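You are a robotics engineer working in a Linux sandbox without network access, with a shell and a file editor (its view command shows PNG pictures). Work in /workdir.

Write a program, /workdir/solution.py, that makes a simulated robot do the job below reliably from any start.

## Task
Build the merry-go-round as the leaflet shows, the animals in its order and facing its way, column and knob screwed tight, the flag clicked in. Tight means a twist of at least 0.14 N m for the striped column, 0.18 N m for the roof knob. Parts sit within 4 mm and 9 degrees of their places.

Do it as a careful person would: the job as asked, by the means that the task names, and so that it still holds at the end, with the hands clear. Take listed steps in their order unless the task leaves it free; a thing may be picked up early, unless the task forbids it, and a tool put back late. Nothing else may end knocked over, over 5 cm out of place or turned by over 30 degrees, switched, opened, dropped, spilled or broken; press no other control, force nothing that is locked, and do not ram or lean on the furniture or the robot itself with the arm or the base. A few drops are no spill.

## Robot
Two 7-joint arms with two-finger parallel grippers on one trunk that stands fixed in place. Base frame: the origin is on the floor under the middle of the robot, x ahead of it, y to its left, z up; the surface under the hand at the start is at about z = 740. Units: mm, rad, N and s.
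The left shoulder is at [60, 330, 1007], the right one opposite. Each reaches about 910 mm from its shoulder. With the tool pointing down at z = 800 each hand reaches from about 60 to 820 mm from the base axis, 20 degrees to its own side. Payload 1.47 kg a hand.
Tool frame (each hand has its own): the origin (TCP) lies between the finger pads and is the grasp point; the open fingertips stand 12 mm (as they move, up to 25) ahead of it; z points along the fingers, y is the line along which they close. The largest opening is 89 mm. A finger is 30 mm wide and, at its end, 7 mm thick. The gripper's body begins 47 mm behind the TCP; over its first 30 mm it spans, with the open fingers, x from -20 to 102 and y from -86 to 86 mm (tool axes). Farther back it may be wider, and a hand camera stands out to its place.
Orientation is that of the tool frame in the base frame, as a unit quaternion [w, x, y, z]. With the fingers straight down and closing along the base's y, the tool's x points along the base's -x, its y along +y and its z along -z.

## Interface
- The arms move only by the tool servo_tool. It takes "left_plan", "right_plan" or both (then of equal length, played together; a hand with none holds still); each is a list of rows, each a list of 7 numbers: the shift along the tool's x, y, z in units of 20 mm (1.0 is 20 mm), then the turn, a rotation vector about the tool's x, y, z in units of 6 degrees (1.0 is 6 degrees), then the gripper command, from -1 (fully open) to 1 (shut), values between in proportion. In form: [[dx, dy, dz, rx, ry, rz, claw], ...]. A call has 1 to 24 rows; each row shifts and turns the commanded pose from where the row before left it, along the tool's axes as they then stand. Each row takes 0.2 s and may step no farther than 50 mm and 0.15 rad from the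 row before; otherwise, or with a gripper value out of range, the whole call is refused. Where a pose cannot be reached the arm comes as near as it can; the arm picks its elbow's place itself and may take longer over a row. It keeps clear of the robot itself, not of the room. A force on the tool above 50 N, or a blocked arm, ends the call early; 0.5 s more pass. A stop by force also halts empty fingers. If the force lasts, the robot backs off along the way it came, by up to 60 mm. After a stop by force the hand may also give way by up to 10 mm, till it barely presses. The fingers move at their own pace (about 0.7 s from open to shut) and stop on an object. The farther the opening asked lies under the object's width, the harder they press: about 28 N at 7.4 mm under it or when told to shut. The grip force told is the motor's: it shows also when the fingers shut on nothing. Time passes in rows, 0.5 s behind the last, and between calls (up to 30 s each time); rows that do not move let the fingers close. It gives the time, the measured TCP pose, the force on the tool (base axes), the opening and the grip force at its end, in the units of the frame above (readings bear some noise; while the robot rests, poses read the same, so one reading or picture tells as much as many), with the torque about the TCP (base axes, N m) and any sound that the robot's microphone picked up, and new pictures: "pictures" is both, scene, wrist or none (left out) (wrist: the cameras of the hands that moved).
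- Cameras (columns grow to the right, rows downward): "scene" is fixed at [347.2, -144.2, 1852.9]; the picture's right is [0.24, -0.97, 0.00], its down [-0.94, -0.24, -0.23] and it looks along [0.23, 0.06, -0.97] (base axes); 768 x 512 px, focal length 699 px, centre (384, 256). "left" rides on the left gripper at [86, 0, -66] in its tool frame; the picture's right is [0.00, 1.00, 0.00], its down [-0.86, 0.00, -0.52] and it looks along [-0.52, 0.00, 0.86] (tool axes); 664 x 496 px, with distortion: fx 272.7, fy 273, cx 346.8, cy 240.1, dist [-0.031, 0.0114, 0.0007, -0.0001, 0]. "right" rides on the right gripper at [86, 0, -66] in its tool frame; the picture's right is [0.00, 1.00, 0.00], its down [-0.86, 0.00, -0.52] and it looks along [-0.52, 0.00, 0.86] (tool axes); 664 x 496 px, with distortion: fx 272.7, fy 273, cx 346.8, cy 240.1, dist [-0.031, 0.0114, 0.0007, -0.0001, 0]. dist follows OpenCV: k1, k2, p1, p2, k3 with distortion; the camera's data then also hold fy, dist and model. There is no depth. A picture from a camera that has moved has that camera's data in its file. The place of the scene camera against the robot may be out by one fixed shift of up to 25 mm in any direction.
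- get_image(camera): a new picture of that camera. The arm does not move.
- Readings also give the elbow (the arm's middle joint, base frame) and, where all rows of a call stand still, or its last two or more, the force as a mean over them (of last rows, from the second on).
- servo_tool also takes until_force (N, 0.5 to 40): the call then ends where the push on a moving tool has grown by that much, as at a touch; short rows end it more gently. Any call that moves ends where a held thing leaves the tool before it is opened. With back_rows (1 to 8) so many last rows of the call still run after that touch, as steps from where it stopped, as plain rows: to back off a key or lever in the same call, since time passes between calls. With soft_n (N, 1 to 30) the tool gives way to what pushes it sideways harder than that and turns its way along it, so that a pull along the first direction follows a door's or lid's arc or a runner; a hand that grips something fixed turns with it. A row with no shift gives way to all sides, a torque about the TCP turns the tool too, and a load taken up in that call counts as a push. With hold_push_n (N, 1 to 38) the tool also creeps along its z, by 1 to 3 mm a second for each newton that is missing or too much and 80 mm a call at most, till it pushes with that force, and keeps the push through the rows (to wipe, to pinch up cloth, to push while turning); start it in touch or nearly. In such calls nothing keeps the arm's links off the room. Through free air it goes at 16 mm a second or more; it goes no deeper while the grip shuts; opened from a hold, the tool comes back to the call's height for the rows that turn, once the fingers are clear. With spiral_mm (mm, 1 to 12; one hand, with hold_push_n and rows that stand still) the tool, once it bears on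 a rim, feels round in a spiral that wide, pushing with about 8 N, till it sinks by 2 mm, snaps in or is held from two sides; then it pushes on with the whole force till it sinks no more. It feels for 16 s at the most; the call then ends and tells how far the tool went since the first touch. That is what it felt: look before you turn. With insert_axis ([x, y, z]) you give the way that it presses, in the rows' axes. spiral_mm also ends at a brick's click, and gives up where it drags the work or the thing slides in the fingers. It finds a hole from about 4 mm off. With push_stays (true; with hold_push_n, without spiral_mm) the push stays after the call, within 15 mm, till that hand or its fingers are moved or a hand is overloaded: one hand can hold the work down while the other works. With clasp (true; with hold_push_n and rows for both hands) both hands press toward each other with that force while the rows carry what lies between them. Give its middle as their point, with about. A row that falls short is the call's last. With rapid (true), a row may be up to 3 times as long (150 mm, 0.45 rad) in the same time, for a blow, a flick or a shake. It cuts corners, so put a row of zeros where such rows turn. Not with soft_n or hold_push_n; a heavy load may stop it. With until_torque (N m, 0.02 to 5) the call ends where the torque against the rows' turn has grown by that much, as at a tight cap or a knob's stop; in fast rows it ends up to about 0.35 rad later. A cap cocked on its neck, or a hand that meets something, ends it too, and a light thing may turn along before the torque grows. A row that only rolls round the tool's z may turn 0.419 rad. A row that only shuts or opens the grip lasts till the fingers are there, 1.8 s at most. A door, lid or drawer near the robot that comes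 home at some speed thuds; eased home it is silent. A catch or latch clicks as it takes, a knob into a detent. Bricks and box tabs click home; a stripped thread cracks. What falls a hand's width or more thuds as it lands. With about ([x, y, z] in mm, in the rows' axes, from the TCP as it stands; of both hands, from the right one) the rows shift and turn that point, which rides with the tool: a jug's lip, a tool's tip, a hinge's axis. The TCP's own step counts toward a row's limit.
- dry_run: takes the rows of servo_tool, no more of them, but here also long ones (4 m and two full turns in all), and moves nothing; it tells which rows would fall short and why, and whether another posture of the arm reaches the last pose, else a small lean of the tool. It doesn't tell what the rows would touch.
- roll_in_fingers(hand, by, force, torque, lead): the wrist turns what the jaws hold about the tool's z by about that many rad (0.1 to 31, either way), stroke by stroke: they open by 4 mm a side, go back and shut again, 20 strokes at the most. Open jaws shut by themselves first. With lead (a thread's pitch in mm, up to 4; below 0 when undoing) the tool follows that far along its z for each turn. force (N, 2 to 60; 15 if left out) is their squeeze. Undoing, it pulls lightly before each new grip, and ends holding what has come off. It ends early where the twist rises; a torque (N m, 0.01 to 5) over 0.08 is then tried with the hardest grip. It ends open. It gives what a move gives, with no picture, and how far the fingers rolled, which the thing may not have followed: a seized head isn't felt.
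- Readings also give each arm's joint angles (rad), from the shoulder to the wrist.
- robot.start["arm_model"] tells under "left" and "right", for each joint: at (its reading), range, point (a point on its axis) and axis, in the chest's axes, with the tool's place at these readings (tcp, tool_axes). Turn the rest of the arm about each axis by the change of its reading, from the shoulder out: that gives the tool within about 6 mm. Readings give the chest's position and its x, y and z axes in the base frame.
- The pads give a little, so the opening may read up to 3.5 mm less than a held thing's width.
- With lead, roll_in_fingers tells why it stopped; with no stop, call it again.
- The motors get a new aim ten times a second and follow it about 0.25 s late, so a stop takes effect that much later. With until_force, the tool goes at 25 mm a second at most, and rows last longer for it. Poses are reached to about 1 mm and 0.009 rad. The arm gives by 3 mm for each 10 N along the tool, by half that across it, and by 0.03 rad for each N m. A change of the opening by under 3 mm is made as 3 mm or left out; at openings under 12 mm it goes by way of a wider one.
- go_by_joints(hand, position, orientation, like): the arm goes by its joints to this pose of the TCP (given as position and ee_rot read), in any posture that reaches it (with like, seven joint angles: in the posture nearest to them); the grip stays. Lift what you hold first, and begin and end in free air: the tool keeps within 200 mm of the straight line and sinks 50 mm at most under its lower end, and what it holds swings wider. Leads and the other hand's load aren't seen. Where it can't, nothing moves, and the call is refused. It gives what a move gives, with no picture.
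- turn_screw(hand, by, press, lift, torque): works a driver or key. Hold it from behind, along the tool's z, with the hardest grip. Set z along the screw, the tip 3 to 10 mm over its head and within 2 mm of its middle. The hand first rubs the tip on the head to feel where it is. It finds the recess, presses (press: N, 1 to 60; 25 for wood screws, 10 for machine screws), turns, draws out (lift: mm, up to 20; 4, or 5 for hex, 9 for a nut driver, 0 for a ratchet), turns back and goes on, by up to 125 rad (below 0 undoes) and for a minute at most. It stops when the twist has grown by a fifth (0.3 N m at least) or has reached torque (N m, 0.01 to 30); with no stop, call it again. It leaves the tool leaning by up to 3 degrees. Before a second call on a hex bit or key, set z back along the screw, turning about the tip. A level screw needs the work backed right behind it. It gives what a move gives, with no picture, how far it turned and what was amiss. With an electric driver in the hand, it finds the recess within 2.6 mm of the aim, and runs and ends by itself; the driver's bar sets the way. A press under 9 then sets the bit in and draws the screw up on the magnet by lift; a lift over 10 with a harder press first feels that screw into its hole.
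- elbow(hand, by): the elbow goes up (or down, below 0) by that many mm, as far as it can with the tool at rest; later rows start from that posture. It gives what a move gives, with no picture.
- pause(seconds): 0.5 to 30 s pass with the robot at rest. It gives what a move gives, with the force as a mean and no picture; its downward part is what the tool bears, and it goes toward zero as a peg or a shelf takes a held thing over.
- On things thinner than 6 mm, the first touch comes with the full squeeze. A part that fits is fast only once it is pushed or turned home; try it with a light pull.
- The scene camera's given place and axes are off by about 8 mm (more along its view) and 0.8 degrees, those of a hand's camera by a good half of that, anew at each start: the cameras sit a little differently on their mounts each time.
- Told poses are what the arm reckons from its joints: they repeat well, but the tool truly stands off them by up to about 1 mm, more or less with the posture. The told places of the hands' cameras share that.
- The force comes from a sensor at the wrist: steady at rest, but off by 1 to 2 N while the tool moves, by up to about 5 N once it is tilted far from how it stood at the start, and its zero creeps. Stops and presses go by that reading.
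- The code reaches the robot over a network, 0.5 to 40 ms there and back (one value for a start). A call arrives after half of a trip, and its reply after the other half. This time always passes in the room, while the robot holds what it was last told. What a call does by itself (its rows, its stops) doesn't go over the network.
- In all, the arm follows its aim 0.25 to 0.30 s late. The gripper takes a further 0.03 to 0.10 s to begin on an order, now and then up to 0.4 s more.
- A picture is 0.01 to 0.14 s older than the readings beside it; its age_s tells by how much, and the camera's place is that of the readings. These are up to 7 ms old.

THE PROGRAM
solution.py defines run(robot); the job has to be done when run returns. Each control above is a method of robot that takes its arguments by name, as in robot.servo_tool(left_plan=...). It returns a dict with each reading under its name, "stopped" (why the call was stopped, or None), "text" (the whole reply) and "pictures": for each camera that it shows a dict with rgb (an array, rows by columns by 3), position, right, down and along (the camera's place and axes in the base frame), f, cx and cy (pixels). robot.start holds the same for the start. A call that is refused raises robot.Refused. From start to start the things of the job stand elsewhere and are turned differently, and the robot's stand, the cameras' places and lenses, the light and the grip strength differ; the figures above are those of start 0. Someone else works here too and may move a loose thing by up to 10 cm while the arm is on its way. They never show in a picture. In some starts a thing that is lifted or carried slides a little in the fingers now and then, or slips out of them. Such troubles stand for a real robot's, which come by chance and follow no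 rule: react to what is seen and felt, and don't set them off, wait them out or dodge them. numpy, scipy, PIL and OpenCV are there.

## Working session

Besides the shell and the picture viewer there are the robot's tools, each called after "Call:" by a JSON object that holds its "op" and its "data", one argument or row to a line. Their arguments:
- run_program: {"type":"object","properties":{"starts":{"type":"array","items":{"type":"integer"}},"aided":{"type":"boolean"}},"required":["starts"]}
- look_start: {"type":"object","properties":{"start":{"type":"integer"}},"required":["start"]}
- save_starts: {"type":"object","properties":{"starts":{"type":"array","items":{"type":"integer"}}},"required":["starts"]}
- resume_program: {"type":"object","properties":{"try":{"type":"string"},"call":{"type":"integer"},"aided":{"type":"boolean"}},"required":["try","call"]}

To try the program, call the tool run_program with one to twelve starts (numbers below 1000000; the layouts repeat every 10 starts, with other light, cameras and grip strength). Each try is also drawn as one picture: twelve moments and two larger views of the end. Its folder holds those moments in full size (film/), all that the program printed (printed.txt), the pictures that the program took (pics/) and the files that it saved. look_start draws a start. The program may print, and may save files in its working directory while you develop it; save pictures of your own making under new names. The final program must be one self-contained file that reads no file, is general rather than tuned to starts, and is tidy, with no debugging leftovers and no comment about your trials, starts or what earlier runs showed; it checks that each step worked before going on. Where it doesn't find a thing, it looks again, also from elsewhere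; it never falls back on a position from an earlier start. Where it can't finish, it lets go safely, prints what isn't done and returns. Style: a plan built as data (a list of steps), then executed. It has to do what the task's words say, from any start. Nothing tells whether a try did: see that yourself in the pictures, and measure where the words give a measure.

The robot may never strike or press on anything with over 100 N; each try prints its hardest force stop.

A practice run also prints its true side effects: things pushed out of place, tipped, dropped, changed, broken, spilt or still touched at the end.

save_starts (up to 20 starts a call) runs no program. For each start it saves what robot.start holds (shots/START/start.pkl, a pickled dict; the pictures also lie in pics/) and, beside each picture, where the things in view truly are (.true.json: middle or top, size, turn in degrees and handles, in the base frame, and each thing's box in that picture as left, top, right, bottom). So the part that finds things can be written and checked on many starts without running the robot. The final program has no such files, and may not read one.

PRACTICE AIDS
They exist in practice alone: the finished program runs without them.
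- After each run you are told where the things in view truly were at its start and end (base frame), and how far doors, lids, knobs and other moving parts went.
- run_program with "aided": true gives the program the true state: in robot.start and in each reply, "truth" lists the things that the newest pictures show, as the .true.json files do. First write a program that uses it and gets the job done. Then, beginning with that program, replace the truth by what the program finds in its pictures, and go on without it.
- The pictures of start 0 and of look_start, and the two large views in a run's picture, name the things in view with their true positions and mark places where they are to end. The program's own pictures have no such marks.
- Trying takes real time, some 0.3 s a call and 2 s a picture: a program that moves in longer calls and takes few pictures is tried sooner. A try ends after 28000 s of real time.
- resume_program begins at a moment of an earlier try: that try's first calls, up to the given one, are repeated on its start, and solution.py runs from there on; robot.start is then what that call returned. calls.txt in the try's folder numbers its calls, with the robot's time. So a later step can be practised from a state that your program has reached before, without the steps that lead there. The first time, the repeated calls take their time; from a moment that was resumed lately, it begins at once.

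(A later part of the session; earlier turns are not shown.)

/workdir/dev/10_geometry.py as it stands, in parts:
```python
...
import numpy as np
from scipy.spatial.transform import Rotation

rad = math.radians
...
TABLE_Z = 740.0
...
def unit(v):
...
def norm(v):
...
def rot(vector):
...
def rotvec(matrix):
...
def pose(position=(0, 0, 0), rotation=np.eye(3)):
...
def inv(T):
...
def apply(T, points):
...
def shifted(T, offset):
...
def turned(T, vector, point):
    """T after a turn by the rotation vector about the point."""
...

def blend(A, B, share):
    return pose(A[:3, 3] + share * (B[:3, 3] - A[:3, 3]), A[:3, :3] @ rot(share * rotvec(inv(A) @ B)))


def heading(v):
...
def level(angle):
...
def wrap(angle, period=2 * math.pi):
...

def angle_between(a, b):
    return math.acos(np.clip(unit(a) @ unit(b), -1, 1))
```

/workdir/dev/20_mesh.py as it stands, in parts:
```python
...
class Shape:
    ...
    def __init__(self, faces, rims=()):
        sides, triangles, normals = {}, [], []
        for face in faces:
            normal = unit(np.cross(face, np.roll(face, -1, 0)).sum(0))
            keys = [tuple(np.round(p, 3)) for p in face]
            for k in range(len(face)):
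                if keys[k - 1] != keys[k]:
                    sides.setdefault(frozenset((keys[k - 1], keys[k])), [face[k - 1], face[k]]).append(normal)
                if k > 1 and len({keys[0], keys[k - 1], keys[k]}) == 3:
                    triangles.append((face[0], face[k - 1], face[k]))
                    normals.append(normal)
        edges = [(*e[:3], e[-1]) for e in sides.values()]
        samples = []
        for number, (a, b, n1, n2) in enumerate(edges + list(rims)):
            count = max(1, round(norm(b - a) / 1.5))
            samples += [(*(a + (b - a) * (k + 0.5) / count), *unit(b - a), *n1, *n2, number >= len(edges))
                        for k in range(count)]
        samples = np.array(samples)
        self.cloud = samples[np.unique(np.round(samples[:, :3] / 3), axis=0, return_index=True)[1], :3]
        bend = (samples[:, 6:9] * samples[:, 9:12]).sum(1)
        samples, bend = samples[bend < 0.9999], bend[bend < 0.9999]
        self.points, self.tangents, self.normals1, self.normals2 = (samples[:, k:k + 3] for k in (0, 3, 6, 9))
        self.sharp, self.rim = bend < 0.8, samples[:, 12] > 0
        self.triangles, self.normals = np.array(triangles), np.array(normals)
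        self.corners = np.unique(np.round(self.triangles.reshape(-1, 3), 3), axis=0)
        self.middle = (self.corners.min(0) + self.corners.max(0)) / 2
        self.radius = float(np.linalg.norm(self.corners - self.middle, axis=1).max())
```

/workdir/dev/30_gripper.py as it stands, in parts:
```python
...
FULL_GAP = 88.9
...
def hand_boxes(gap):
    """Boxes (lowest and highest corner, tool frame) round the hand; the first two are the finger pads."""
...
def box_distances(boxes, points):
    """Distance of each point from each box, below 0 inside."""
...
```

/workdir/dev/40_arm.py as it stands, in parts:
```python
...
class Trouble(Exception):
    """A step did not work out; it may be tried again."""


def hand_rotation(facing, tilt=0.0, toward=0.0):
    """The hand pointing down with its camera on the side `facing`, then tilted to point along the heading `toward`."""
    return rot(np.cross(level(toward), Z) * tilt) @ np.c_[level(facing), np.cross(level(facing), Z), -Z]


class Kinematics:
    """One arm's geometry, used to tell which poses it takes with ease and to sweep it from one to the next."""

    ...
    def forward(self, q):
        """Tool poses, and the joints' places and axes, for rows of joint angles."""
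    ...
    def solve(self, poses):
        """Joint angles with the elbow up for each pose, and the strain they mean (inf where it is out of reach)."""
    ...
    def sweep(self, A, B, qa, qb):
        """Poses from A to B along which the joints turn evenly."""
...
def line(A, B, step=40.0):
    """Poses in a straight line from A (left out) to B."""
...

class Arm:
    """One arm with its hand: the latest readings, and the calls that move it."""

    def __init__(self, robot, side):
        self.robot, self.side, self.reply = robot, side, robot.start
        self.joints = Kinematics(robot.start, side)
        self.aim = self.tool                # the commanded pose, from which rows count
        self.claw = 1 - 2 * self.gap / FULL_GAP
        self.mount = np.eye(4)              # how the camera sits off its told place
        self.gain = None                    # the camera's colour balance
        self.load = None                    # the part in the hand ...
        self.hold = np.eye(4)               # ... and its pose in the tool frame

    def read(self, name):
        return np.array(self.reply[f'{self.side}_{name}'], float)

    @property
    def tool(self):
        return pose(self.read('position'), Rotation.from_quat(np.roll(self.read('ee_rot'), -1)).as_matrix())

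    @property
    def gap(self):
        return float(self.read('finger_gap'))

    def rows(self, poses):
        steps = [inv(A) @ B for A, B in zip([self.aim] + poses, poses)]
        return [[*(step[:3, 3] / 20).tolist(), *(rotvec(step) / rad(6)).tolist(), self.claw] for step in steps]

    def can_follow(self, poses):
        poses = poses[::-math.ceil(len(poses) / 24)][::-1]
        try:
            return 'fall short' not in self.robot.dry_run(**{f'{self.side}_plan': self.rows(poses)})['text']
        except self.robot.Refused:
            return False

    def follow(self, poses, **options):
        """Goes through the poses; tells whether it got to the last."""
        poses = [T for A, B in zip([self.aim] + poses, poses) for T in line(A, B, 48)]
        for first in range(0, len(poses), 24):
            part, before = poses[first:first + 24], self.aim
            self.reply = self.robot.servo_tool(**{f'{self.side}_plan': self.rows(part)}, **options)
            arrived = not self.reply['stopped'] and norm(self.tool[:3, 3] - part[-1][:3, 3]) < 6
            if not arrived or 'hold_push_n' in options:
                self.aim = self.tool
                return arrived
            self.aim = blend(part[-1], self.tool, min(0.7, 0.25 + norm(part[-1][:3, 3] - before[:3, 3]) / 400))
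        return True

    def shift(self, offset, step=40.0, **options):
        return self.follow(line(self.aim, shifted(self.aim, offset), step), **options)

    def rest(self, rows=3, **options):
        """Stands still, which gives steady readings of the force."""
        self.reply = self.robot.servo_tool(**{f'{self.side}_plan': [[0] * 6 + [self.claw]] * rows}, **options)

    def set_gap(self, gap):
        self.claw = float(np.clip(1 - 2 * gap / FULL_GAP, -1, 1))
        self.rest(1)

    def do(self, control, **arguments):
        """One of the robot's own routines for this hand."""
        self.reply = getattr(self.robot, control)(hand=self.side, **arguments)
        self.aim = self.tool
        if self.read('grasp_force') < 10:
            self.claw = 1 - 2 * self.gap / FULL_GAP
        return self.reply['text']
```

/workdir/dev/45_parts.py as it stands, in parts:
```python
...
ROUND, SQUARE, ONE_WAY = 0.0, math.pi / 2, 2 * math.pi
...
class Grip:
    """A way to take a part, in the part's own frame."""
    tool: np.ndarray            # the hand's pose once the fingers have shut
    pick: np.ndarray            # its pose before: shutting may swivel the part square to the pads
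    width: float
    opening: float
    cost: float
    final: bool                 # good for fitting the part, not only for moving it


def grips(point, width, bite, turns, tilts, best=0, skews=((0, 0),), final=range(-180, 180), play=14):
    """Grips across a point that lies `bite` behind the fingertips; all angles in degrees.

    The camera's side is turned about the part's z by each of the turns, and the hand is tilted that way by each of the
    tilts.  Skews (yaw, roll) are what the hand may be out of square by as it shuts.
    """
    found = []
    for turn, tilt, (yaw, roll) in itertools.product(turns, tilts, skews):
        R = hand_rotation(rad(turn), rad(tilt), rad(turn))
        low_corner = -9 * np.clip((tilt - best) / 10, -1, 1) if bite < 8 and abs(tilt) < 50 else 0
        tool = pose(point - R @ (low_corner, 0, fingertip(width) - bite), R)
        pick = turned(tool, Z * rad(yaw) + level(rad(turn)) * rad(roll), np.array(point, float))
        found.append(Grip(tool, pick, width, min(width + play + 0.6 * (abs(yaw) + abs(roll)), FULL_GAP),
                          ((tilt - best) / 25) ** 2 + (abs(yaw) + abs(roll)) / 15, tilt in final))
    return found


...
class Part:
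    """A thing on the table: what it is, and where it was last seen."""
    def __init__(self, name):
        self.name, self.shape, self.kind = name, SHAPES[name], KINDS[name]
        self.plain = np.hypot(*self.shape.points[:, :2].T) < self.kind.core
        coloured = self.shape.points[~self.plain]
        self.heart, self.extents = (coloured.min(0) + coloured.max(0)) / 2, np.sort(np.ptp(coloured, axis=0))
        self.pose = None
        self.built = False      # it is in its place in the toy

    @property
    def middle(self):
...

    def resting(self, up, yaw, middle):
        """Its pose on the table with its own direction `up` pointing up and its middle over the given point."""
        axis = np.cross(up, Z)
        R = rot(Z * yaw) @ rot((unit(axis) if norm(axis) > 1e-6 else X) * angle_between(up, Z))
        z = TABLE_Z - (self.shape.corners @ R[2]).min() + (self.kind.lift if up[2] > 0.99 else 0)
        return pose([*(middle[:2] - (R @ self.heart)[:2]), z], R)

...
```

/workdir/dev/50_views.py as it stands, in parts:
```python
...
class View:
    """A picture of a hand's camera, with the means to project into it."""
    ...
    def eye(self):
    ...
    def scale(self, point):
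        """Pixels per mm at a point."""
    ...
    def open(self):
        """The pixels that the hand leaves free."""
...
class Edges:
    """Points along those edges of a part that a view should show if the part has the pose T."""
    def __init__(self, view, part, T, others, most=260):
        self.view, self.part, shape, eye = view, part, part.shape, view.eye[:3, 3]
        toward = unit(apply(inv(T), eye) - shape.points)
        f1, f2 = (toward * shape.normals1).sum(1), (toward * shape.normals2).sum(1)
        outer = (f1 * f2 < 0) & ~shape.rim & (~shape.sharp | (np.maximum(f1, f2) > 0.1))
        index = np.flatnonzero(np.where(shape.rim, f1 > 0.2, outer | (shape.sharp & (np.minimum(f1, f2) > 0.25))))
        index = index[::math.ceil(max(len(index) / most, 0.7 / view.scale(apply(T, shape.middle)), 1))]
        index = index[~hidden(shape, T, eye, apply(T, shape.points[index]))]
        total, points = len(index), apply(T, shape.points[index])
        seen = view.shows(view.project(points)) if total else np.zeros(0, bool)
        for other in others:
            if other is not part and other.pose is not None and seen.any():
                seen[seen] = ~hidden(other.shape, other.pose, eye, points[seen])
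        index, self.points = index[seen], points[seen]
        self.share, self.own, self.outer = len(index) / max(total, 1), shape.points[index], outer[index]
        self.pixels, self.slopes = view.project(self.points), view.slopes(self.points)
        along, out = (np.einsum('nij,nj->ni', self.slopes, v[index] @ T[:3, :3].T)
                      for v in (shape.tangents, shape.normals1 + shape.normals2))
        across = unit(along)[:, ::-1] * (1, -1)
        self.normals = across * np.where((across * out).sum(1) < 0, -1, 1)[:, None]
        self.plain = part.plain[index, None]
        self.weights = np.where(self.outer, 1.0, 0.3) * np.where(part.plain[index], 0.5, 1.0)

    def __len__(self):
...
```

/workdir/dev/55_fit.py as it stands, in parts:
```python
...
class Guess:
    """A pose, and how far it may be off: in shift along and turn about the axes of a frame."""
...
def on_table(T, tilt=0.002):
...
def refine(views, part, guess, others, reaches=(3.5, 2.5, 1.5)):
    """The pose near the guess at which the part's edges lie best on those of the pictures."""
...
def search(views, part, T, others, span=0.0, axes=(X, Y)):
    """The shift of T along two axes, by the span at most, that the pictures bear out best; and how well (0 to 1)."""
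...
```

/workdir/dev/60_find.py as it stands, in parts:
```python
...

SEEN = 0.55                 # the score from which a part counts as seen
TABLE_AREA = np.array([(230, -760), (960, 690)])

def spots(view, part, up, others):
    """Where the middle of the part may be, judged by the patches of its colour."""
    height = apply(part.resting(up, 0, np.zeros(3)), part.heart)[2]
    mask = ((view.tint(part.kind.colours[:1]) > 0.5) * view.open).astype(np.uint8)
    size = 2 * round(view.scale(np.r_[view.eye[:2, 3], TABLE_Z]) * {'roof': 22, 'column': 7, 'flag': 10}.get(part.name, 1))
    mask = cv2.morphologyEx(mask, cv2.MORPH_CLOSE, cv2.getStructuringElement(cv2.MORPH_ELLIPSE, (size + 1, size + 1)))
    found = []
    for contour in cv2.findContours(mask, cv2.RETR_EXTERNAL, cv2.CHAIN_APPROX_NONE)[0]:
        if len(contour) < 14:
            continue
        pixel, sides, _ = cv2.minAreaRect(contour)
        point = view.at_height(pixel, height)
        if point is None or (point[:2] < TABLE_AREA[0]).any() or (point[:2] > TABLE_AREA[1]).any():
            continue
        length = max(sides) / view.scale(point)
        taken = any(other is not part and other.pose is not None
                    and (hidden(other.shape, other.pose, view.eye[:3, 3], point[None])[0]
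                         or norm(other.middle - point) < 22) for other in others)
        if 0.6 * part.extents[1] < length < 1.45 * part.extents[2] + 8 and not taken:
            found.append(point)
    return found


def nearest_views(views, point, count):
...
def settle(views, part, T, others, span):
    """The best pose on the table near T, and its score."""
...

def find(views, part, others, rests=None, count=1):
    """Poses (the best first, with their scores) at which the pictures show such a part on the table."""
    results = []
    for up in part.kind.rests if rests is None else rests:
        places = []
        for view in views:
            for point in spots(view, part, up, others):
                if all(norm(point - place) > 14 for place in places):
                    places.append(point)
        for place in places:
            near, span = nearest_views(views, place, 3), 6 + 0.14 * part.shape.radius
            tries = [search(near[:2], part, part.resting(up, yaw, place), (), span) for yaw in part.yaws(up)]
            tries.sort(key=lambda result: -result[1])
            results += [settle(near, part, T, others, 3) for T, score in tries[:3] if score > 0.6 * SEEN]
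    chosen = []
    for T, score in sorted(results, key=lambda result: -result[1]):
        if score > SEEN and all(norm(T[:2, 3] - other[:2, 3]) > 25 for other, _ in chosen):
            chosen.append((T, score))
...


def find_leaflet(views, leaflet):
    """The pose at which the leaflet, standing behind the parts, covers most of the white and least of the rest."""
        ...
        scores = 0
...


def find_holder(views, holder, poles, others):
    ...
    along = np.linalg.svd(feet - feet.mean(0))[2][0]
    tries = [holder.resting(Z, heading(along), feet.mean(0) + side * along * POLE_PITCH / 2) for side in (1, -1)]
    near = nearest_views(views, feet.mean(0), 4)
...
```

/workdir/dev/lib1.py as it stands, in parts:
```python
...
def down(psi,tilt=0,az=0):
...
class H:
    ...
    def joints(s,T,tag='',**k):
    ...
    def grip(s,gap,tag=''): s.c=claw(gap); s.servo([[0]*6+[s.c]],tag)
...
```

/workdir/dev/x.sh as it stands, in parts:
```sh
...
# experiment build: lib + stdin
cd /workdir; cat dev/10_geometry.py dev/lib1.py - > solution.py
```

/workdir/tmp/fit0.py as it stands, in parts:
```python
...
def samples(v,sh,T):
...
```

```bash
cd /workdir; python3 - <<'E'
def sub(p,*pairs):
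    s=open(p).read()
    for a,b in pairs:
        assert a in s,(p,a); s=s.replace(a,b)
    open(p,'w').write(s)
sub('dev/10_geometry.py',("from scipy.spatial.transform","from scipy.spatial import cKDTree\nfrom scipy.spatial.transform"),
("def blend(",'''def backed(T, distance):
    """T drawn back along its own z."""
    return shifted(T, -distance * T[:3, 2])


def apart(A, B):
    """The distance and the angle between two poses."""
    return norm(B[:3, 3] - A[:3, 3]), norm(rotvec(inv(A) @ B))


def blend('''),
("def angle_between(a, b):\n    return math.acos(np.clip(unit(a) @ unit(b), -1, 1))",'''def turn_between(a, b):
    """The rotation vector of the shortest turn that brings the direction a to b."""
    axis = np.cross(a, b)
    return (unit(axis) if norm(axis) > 1e-9 else X) * math.atan2(norm(axis), np.dot(a, b))'''))
sub('dev/20_mesh.py',("        self.cloud = samples[np.unique(np.round(samples[:, :3] / 3), axis=0, return_index=True)[1], :3]\n",
"        cells = np.round(samples[:, :3] / (6 if np.ptp(samples[:, 0]) > 150 else 3))\n        self.cloud = samples[np.unique(cells, axis=0, return_index=True)[1], :3]\n"))
sub('dev/50_views.py',
("""        outer = (f1 * f2 < 0) & ~shape.rim & (~shape.sharp | (np.maximum(f1, f2) > 0.1))
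        index = np.flatnonzero(np.where(shape.rim, f1 > 0.2, outer | (shape.sharp & (np.minimum(f1, f2) > 0.25))))
        index = index[::math.ceil(max(len(index) / most, 0.7 / view.scale(apply(T, shape.middle)), 1))]
""","""        outer = (f1 * f2 < 0) & ~shape.rim & (~shape.sharp | (np.maximum(f1, f2) > 0.1))
        index = np.flatnonzero(outer | (shape.sharp & ~shape.rim & (np.minimum(f1, f2) > 0.25)))
        stride = math.ceil(0.7 / view.scale(apply(T, shape.middle)))
        index = np.r_[index[::max(math.ceil(len(index) / most), stride)], np.flatnonzero(shape.rim & (f1 > 0.2))[::stride]]
"""),
("        self.weights = np.where(self.outer, 1.0, 0.3) * np.where(part.plain[index], 0.5, 1.0)\n","        self.weights = np.where(self.outer, 1.0, np.where(shape.rim[index], 0.6, 0.3))\n"))
sub('dev/45_parts.py',
("    width: float\n    opening","    point: np.ndarray           # the middle between the pads\n    width: float\n    opening"),
("Grip(tool, pick, width,","Grip(tool, pick, np.array(point, float), width,"),
("""        self.built = False      # it is in its place in the toy
""","""        self.built = False      # it is in its place in the toy
        self.slot = None        # for a pole or an animal, the platform's hole that it took; they count anticlockwise
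"""))
s=open('dev/45_parts.py').read(); s=s[:s.index("    def resting(")]+'''    def resting(self, up):
        """A pose in which it rests on the table with its own direction `up` pointing up."""
        R = rot(turn_between(up, Z))
        return pose((0, 0, TABLE_Z - (self.shape.corners @ R[2]).min() + (self.kind.lift if up[2] > 0.99 else 0)), R)

    def moved(self, T, point, yaw=0.0):
        """The pose T, turned about the vertical and slid along the table till the part's middle is over the point."""
        heart = apply(T, self.heart)
        return shifted(turned(T, Z * yaw, heart), np.r_[point[:2] - heart[:2], 0])

    def yaws(self, T):
        """The turns about the vertical by which it would look different from what it does at the pose T."""
        period = self.kind.period if abs(T[2, 2]) > 0.98 else ONE_WAY
        count = {ROUND: 1, SQUARE: 13}.get(period, 24)
        return wrap(np.arange(count) * period / count, period or 1)


'''
open('dev/45_parts.py','w').write(s)
sub('dev/60_find.py',
("def spots(view, part, up, others):","def spots(view, part, height, others):"),
("    height = apply(part.resting(up, 0, np.zeros(3)), part.heart)[2]\n",""),
("holder.resting(Z, heading(along), feet.mean(0) + side * along * POLE_PITCH / 2) for side in (1, -1)]","holder.moved(holder.resting(Z), feet.mean(0) + side * along * POLE_PITCH / 2, heading(along))\n             for side in (1, -1)]"))
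s=open('dev/60_find.py').read(); a=s.index("def find(views"); b=s.index("def find_leaflet")
s=s[:a]+'''def locate(views, part, T, others, span):
    """Like settle, whichever way the part is turned."""
    heart = apply(T, part.heart)
    tries = [search(views[:2], part, part.moved(T, heart, yaw), (), span) for yaw in part.yaws(T)]
    tries.sort(key=lambda result: -result[1])
    results = [settle(views, part, T, others, 3) for T, score in tries[:4] if score > 0.5 * SEEN]
    return max(results, key=lambda result: result[1], default=(T, 0.0))


def find(views, part, stances, others, count=1):
    """Poses (the best first) at which the pictures show such a part, in one of the stances but anywhere."""
    results = []
    for stance in stances:
        places = []
        for view in views:
            for point in spots(view, part, apply(stance, part.heart)[2], others):
                if all(norm(point - place) > 14 for place in places):
                    places.append(point)
        results += [locate(nearest_views(views, place, 3), part, part.moved(stance, place), others,
                           6 + 0.14 * part.shape.radius) for place in places]
    chosen = []
    for T, score in sorted(results, key=lambda result: -result[1]):
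        if score > FOUND and all(norm(apply(T, part.heart) - apply(other, part.heart)) > 25 for other in chosen):
            chosen.append(T)
    return chosen[:count]


'''+s[b:]
s=s.replace("SEEN = 0.55                 # the score from which a part counts as seen","SEEN = 0.5                  # the score from which a part counts as seen where it is expected ...\nFOUND = 0.62                # ... and where it is not")
open('dev/60_find.py','w').write(s)

s=open('dev/40_arm.py').read(); s=s[:s.index("class Arm:")]+'''class Arm:
    """One arm with its hand: the latest readings, and the calls that move it."""

    def __init__(self, robot, side):
        self.robot, self.side, self.reply = robot, side, robot.start
        self.outward = 1 if side == 'left' else -1
        self.joints = Kinematics(robot.start, side)
        self.home = pose((380, 400 * self.outward, 1100), hand_rotation(-self.outward, rad(55), -self.outward))
        self.aim = self.tool                # the commanded pose, from which rows count
        self.opening = self.gap             # the commanded gap
        self.mount = np.eye(4)              # how the camera sits off its told place
        self.gain = None                    # the camera's colour balance
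        self.load = self.grip = None        # the part in the hand, how it was taken ...
        self.hold = np.eye(4)               # ... and its pose in the tool frame

    def read(self, name):
        return np.array(self.reply[f'{self.side}_{name}'], float)

    @property
    def tool(self):
        return pose(self.read('position'), Rotation.from_quat(np.roll(self.read('ee_rot'), -1)).as_matrix())

    @property
    def gap(self):
        return float(self.read('finger_gap'))

    def rows(self, poses):
        claw = float(np.clip(1 - 2 * self.opening / FULL_GAP, -1, 1))
        steps = [inv(A) @ B for A, B in zip([self.aim] + poses, poses)]
        return [[*(step[:3, 3] / 20).tolist(), *(rotvec(step) / rad(6)).tolist(), claw] for step in steps]

    def can_follow(self, poses):
        poses = poses[::-math.ceil(len(poses) / 24)][::-1]
        try:
            return 'fall short' not in self.robot.dry_run(**{f'{self.side}_plan': self.rows(poses)})['text']
        except self.robot.Refused:
            return False

    def servo(self, poses, **options):
        self.reply = self.robot.servo_tool(**{f'{self.side}_plan': self.rows(poses)}, **options)
        arrived = not self.reply['stopped'] and apart(self.tool, poses[-1])[0] < 8
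        self.aim = poses[-1] if arrived and 'hold_push_n' not in options else self.tool
        if self.load:
            self.load.pose = self.tool @ self.hold
            if self.gap < self.grip.width - 4.5:
                part, self.load = self.load, None
                raise Dropped(part)
        return arrived

    def follow(self, poses, **options):
        """Goes through the poses; tells whether it got to the last."""
        poses = [T for A, B in zip([self.aim] + poses, poses) for T in line(A, B, 48)]
        return all(self.servo(poses[k:k + 24], **options) for k in range(0, len(poses), 24))

    def go(self, poses, **options):
        """Goes through poses in free air."""
        if not self.follow(poses + poses[-1:], **options):
            raise Trouble(f'the {self.side} hand was stopped on its way')
        self.aim = blend(self.aim, self.tool, 0.5)

    def shift(self, offset, step=40.0, **options):
        return self.follow(line(self.aim, shifted(self.aim, offset), step), **options)

    def set_gap(self, gap):
        self.opening = gap
        self.servo([self.aim])

    def do(self, control, **arguments):
        """One of the robot's own routines for this hand."""
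        self.reply = getattr(self.robot, control)(hand=self.side, **arguments)
        self.aim, self.opening = self.tool, self.gap
        return self.reply['text']

    def look(self):
        return View(self, self.robot.get_image(camera=self.side)['pictures'][self.side])


'''
s=s.replace('''    """A step did not work out; it may be tried again."""
''','''    """A step did not work out; it may be tried again."""


class Dropped(Trouble):
    """A part has left the fingers."""

    def __init__(self, part):
        super().__init__(f'the {part.name} slipped out of the fingers')
        self.part = part
''')
open('dev/40_arm.py','w').write(s)
E
cat > dev/65_space.py <<'E'
# ---------------------------------------------------------------------------------------------------- keeping clear

AMPLE = 30.0                # more room than this makes no difference
TIGHT = 4.5                 # less room than this will not do; the fingertips, best known, count 4 mm more than they have
ALLOWANCE = np.where(np.arange(len(hand_boxes(0))) < 4, 4.0, 0.0)


def lowest(T, gap):
    """The height of the lowest corner of each of the hand's boxes."""
    boxes = hand_boxes(gap)
    return T[2, 3] + np.minimum(boxes[:, 0] * T[2, :3], boxes[:, 1] * T[2, :3]).sum(1)


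def crowding(room):
    """The cost of having only so much room."""
    return math.inf if room < TIGHT else 8 / room - 8 / AMPLE


class Space:
    """The things that a hand, its arm and its load have to keep clear of."""

    def __init__(self, clouds):
        self.points = np.vstack(clouds)
        self.tree = cKDTree(self.points)

    def hand_room(self, T, gap):
        if (lowest(T, gap) + ALLOWANCE).min() < TABLE_Z + TIGHT + 0.5:
            return 0.0
        boxes, points = hand_boxes(gap), apply(inv(T), self.points)
        points = points[((points > boxes[:, 0].min(0) - AMPLE) & (points < boxes[:, 1].max(0) + AMPLE)).all(1)]
        return min(AMPLE, (box_distances(boxes, points) + ALLOWANCE).min(initial=AMPLE))

    def part_room(self, part, T):
        return min(AMPLE, self.tree.query(apply(T, part.shape.cloud), distance_upper_bound=AMPLE)[0].min())

    def arm_room(self, arm, q):
        """For the forearm and the wrist, taken as a chain of balls."""
        elbow, wrist, flange = arm.joints.forward(np.array(q))[1][:, [3, 5, 6]].transpose(1, 0, 2)
        balls = np.vstack([wrist + share * (end - wrist) for end in (elbow, flange) for share in (0, 0.25, 0.5, 0.75)])
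        return min(AMPLE, self.tree.query(balls, distance_upper_bound=100)[0].min() - 60, balls[:, 2].min() - TABLE_Z - 60)

    def room(self, arm, poses, q=None):
        """The least room that the arm, as it is now and with what it holds, has at these poses."""
        rooms = [self.arm_room(arm, arm.joints.solve(poses)[0] if q is None else q)]
        for T in poses:
            rooms += [self.hand_room(T, gap) for gap in {round(arm.gap), round(arm.gap if arm.load else arm.opening)}]
            if arm.load:
                rooms += [self.part_room(arm.load, T @ arm.hold) + 4, underside(arm, T) - TABLE_Z + 4]
        return min(rooms)


def underside(arm, T):
    """The height of the lowest point of the hand and its load."""
    load = apply(T @ arm.hold, arm.load.shape.corners)[:, 2].min() if arm.load else math.inf
    return min(lowest(T, arm.gap).min(), load)


def routes(arm, goal, space):
    """Ways to the goal with room to spare: straight if it is near, else up, across and down."""
    start, now = arm.aim, arm.read('joint angles')
    needs = [min(15, space.room(arm, [T]) - 1.5) for T in (start, goal)]
    distance, angle = apart(start, goal)
    if distance < 200 and angle < 0.5 and space.room(arm, line(start, goal, 12)) > min(needs):
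        yield line(start, goal)

    def above(T, floor, need):
        for pull in (0, 60, -60, 130, -130):
            inward = level(heading(arm.joints.shoulder - T[:3, 3]))
            via = shifted(T, Z * max(0, floor - underside(arm, T)) + pull * inward)
            (q,), (strain,) = arm.joints.solve([via])
            if strain < 6 and space.room(arm, line(T, via, 15)) > need:
                return via, q
        return None

    for floor in (885, 950, 1010, 1070):
        ends = above(start, floor, needs[0]), above(goal, floor, needs[1])
        if None in ends:
            continue
        (A, qa), (B, qb) = ends
        qa[6] = now[6] + wrap(qa[6] - now[6])
        across = arm.joints.sweep(A, B, qa, qb)
        if (space.room(arm, across, np.linspace(qa, qb, len(across))) > min(20, space.room(arm, [A, B]) - 1.5)
                and min(underside(arm, T) for T in across) > 865):
            yield line(start, A) + [A] + across + [B] + line(B, goal)


E
cat > dev/70_table.py <<'E'
# ---------------------------------------------------------------------------------------------------- the table

class Table:
    """What is known of the things on the table, kept up to date from pictures."""

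    def __init__(self, names):
        self.parts = [Part(name) for name in names]
        self.held = None

    def __getitem__(self, name):
        return next(part for part in self.parts if part.name == name)

    def all(self, name, built):
        return [part for part in self.parts if part.name == name and part.built == built]

    @property
    def toy(self):
        return [part for part in self.parts if part.built]

    @property
    def riders(self):
        """The parts that turn with the platform."""
        return [part for part in self.toy if part.name == 'platform' or part.slot is not None]

    @property
    def missing(self):
        return [part for part in self.parts if part.pose is None]

    def clouds(self, *without):
        return [apply(part.pose, part.shape.cloud) for part in self.parts if part.pose is not None and part not in without]

    def hole(self, slot):
        """The frame of one of the platform's holes in the platform's own; its x points outward."""
        return pose(level(slot * math.pi / 2) * HOLE_RADIUS, rot(Z * slot * math.pi / 2))

    def carry(self, parts, change):
        for part in parts:
            part.pose = change @ part.pose

    def spin(self, angle):
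        self.carry(self.riders, turned(np.eye(4), Z * angle, self['platform'].pose[:3, 3]))

    def discover(self, views, fallen=()):
        """Looks in the pictures for the parts whose places are not known."""
        for name in dict.fromkeys(part.name for part in self.missing if part.name not in ('leaflet', 'holder')):
            wanted = [part for part in self.missing if part.name == name]
            first = wanted[0]
            stances = [first.resting(up) for up in (*first.kind.rests, *(first.kind.falls if first in fallen else ()))]
            for part, T in zip(wanted, find(views, first, stances, self.parts, len(wanted))):
                part.pose = T

    def relocate(self, view, part):
        """Measures a loose part anew, wherever in the picture it is; forgets its place if it is not there."""
        T, score = locate([view], part, part.pose, self.parts, 9)
        if score < FOUND + 0.08:
            elsewhere = find([view], part, [part.pose], self.parts)
            if elsewhere and search([view], part, elsewhere[0], self.parts)[1] > score + 0.03:
                T, score = elsewhere[0], 1.0
        part.pose = T if score > SEEN else None

    def review(self, view, *but):
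        """Follows up the loose parts that are no longer where the picture should show them."""
        for part in self.parts:
            if part.pose is None or part.built or part in but or part.name in ('leaflet', 'holder'):
                continue
            plain_sight = view.scale(part.middle) > 0.55 and Edges(view, part, part.pose, self.parts).share > 0.8
            if plain_sight and search([view], part, part.pose, self.parts, 4)[1] < SEEN:
                self.relocate(view, part)

    def track_toy(self, view, ignore=0.0):
        """Measures where the toy stands and how its platform is turned; shifts of less than `ignore` are left out."""
        broad = [part for part in self.toy if part.name in ('base', 'platform', 'roof')]
        anchor = broad[-1] if broad[-1].name != 'roof' or view.eye[2, 3] > broad[-1].pose[2, 3] + 40 else broad[-2]
        before, others = anchor.pose, [part for part in self.parts if part not in self.riders or anchor.name != 'platform']
        T, score = locate([view], anchor, before, others, 10)
        if score < SEEN:
            found = find([view], anchor, [before], [part for part in self.parts if not part.built])
            if not found:
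                return False
            T = found[0]
        if apart(before, T)[0] > ignore:
            self.carry(self.toy, pose(np.r_[T[:2, 3] - before[:2, 3], 0]))
            if anchor.name == 'platform':
                self.spin(wrap(heading(T[:, 0]) - heading(before[:, 0]), SQUARE))
                T = refine([view], anchor, on_table(anchor.pose), self.parts, (2, 1.5))
                self.carry(self.toy, pose(np.r_[T[:2, 3] - anchor.pose[:2, 3], 0]))
                self.spin(wrap(heading(T[:, 0]) - heading(anchor.pose[:, 0])))
        return True

    def track_upright(self, view, part):
        """Measures how a part of the toy leans and sits; tells how well the picture bears that out."""
        lean, play = {'pole': (0.025, 0.3), 'column': (0.008, 0.4)}.get(part.name, (0.004, 0.6))
        frame = part.pose @ pose((0, 0, 8))
        guess = Guess(part.pose, frame, (play, play, 0.4, lean, lean, 0.015))
        T = refine([view], part, guess, self.parts, (5, 3.5, 2.5, 1.5))
        score = search([view], part, T, self.parts)[1]
        if score > SEEN - 0.1:
            part.pose = T
        return score

    def track_load(self, view):
        """Measures how the part sits in the hand; tells how far it has slid."""
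        arm, part = view.arm, view.arm.load
        frame, believed = view.tool @ pose(apply(arm.hold, arm.grip.point)), view.tool @ arm.hold
        axes = view.tool[:3, [0, 2]].T
        tries = [search([view], part, turned(believed, view.tool[:3, 1] * rad(angle), frame[:3, 3]), (), 8, axes)
                 for angle in range(-20, 21, 4)]
        start = max(tries, key=lambda result: result[1])[0]
        fits = [refine([view], part, Guess(T, frame, (loose, 0.3, loose, 0.004, 0.03 * loose, 0.01)), ())
                for T, loose in ((believed, 0.7), (start, 4))]
        near, far = (search([view], part, T, ())[1] for T in fits)
        part.pose = fits[far > near + 0.03]
        arm.hold = inv(view.tool) @ part.pose
        return apart(believed, part.pose)


E
```

```text
(no output)
```

```bash
cd /workdir; ls dev tmp; wc -l dev/*
```

```text
dev:
10_geometry.py
20_mesh.py
25_shapes.py
30_gripper.py
40_arm.py
45_parts.py
50_views.py
55_fit.py
60_find.py
65_space.py
70_table.py
animals.txt
dbg.py
lib0.py
lib1.py
x.sh
y.sh

tmp:
25_models_param.py
a.png
b.png
ba.py
c2.py
c3.py
cal5.py
cols.pkl
d.py
f3.png
f7.png
fit0.py
g1.py
k1.py
m.py
mounts.pkl
mounts2.pkl
o1
o2
pk.py
s1.py
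t1.py
t2.py
t3.py
t4.py
t5.py
u.py
v.py
   96 dev/10_geometry.py
   60 dev/20_mesh.py
   68 dev/25_shapes.py
   33 dev/30_gripper.py
  154 dev/40_arm.py
  108 dev/45_parts.py
  197 dev/50_views.py
   89 dev/55_fit.py
   93 dev/60_find.py
   86 dev/65_space.py
  116 dev/70_table.py
   21 dev/animals.txt
   10 dev/dbg.py
   84 dev/lib0.py
   53 dev/lib1.py
    3 dev/x.sh
    3 dev/y.sh
 1274 total
```

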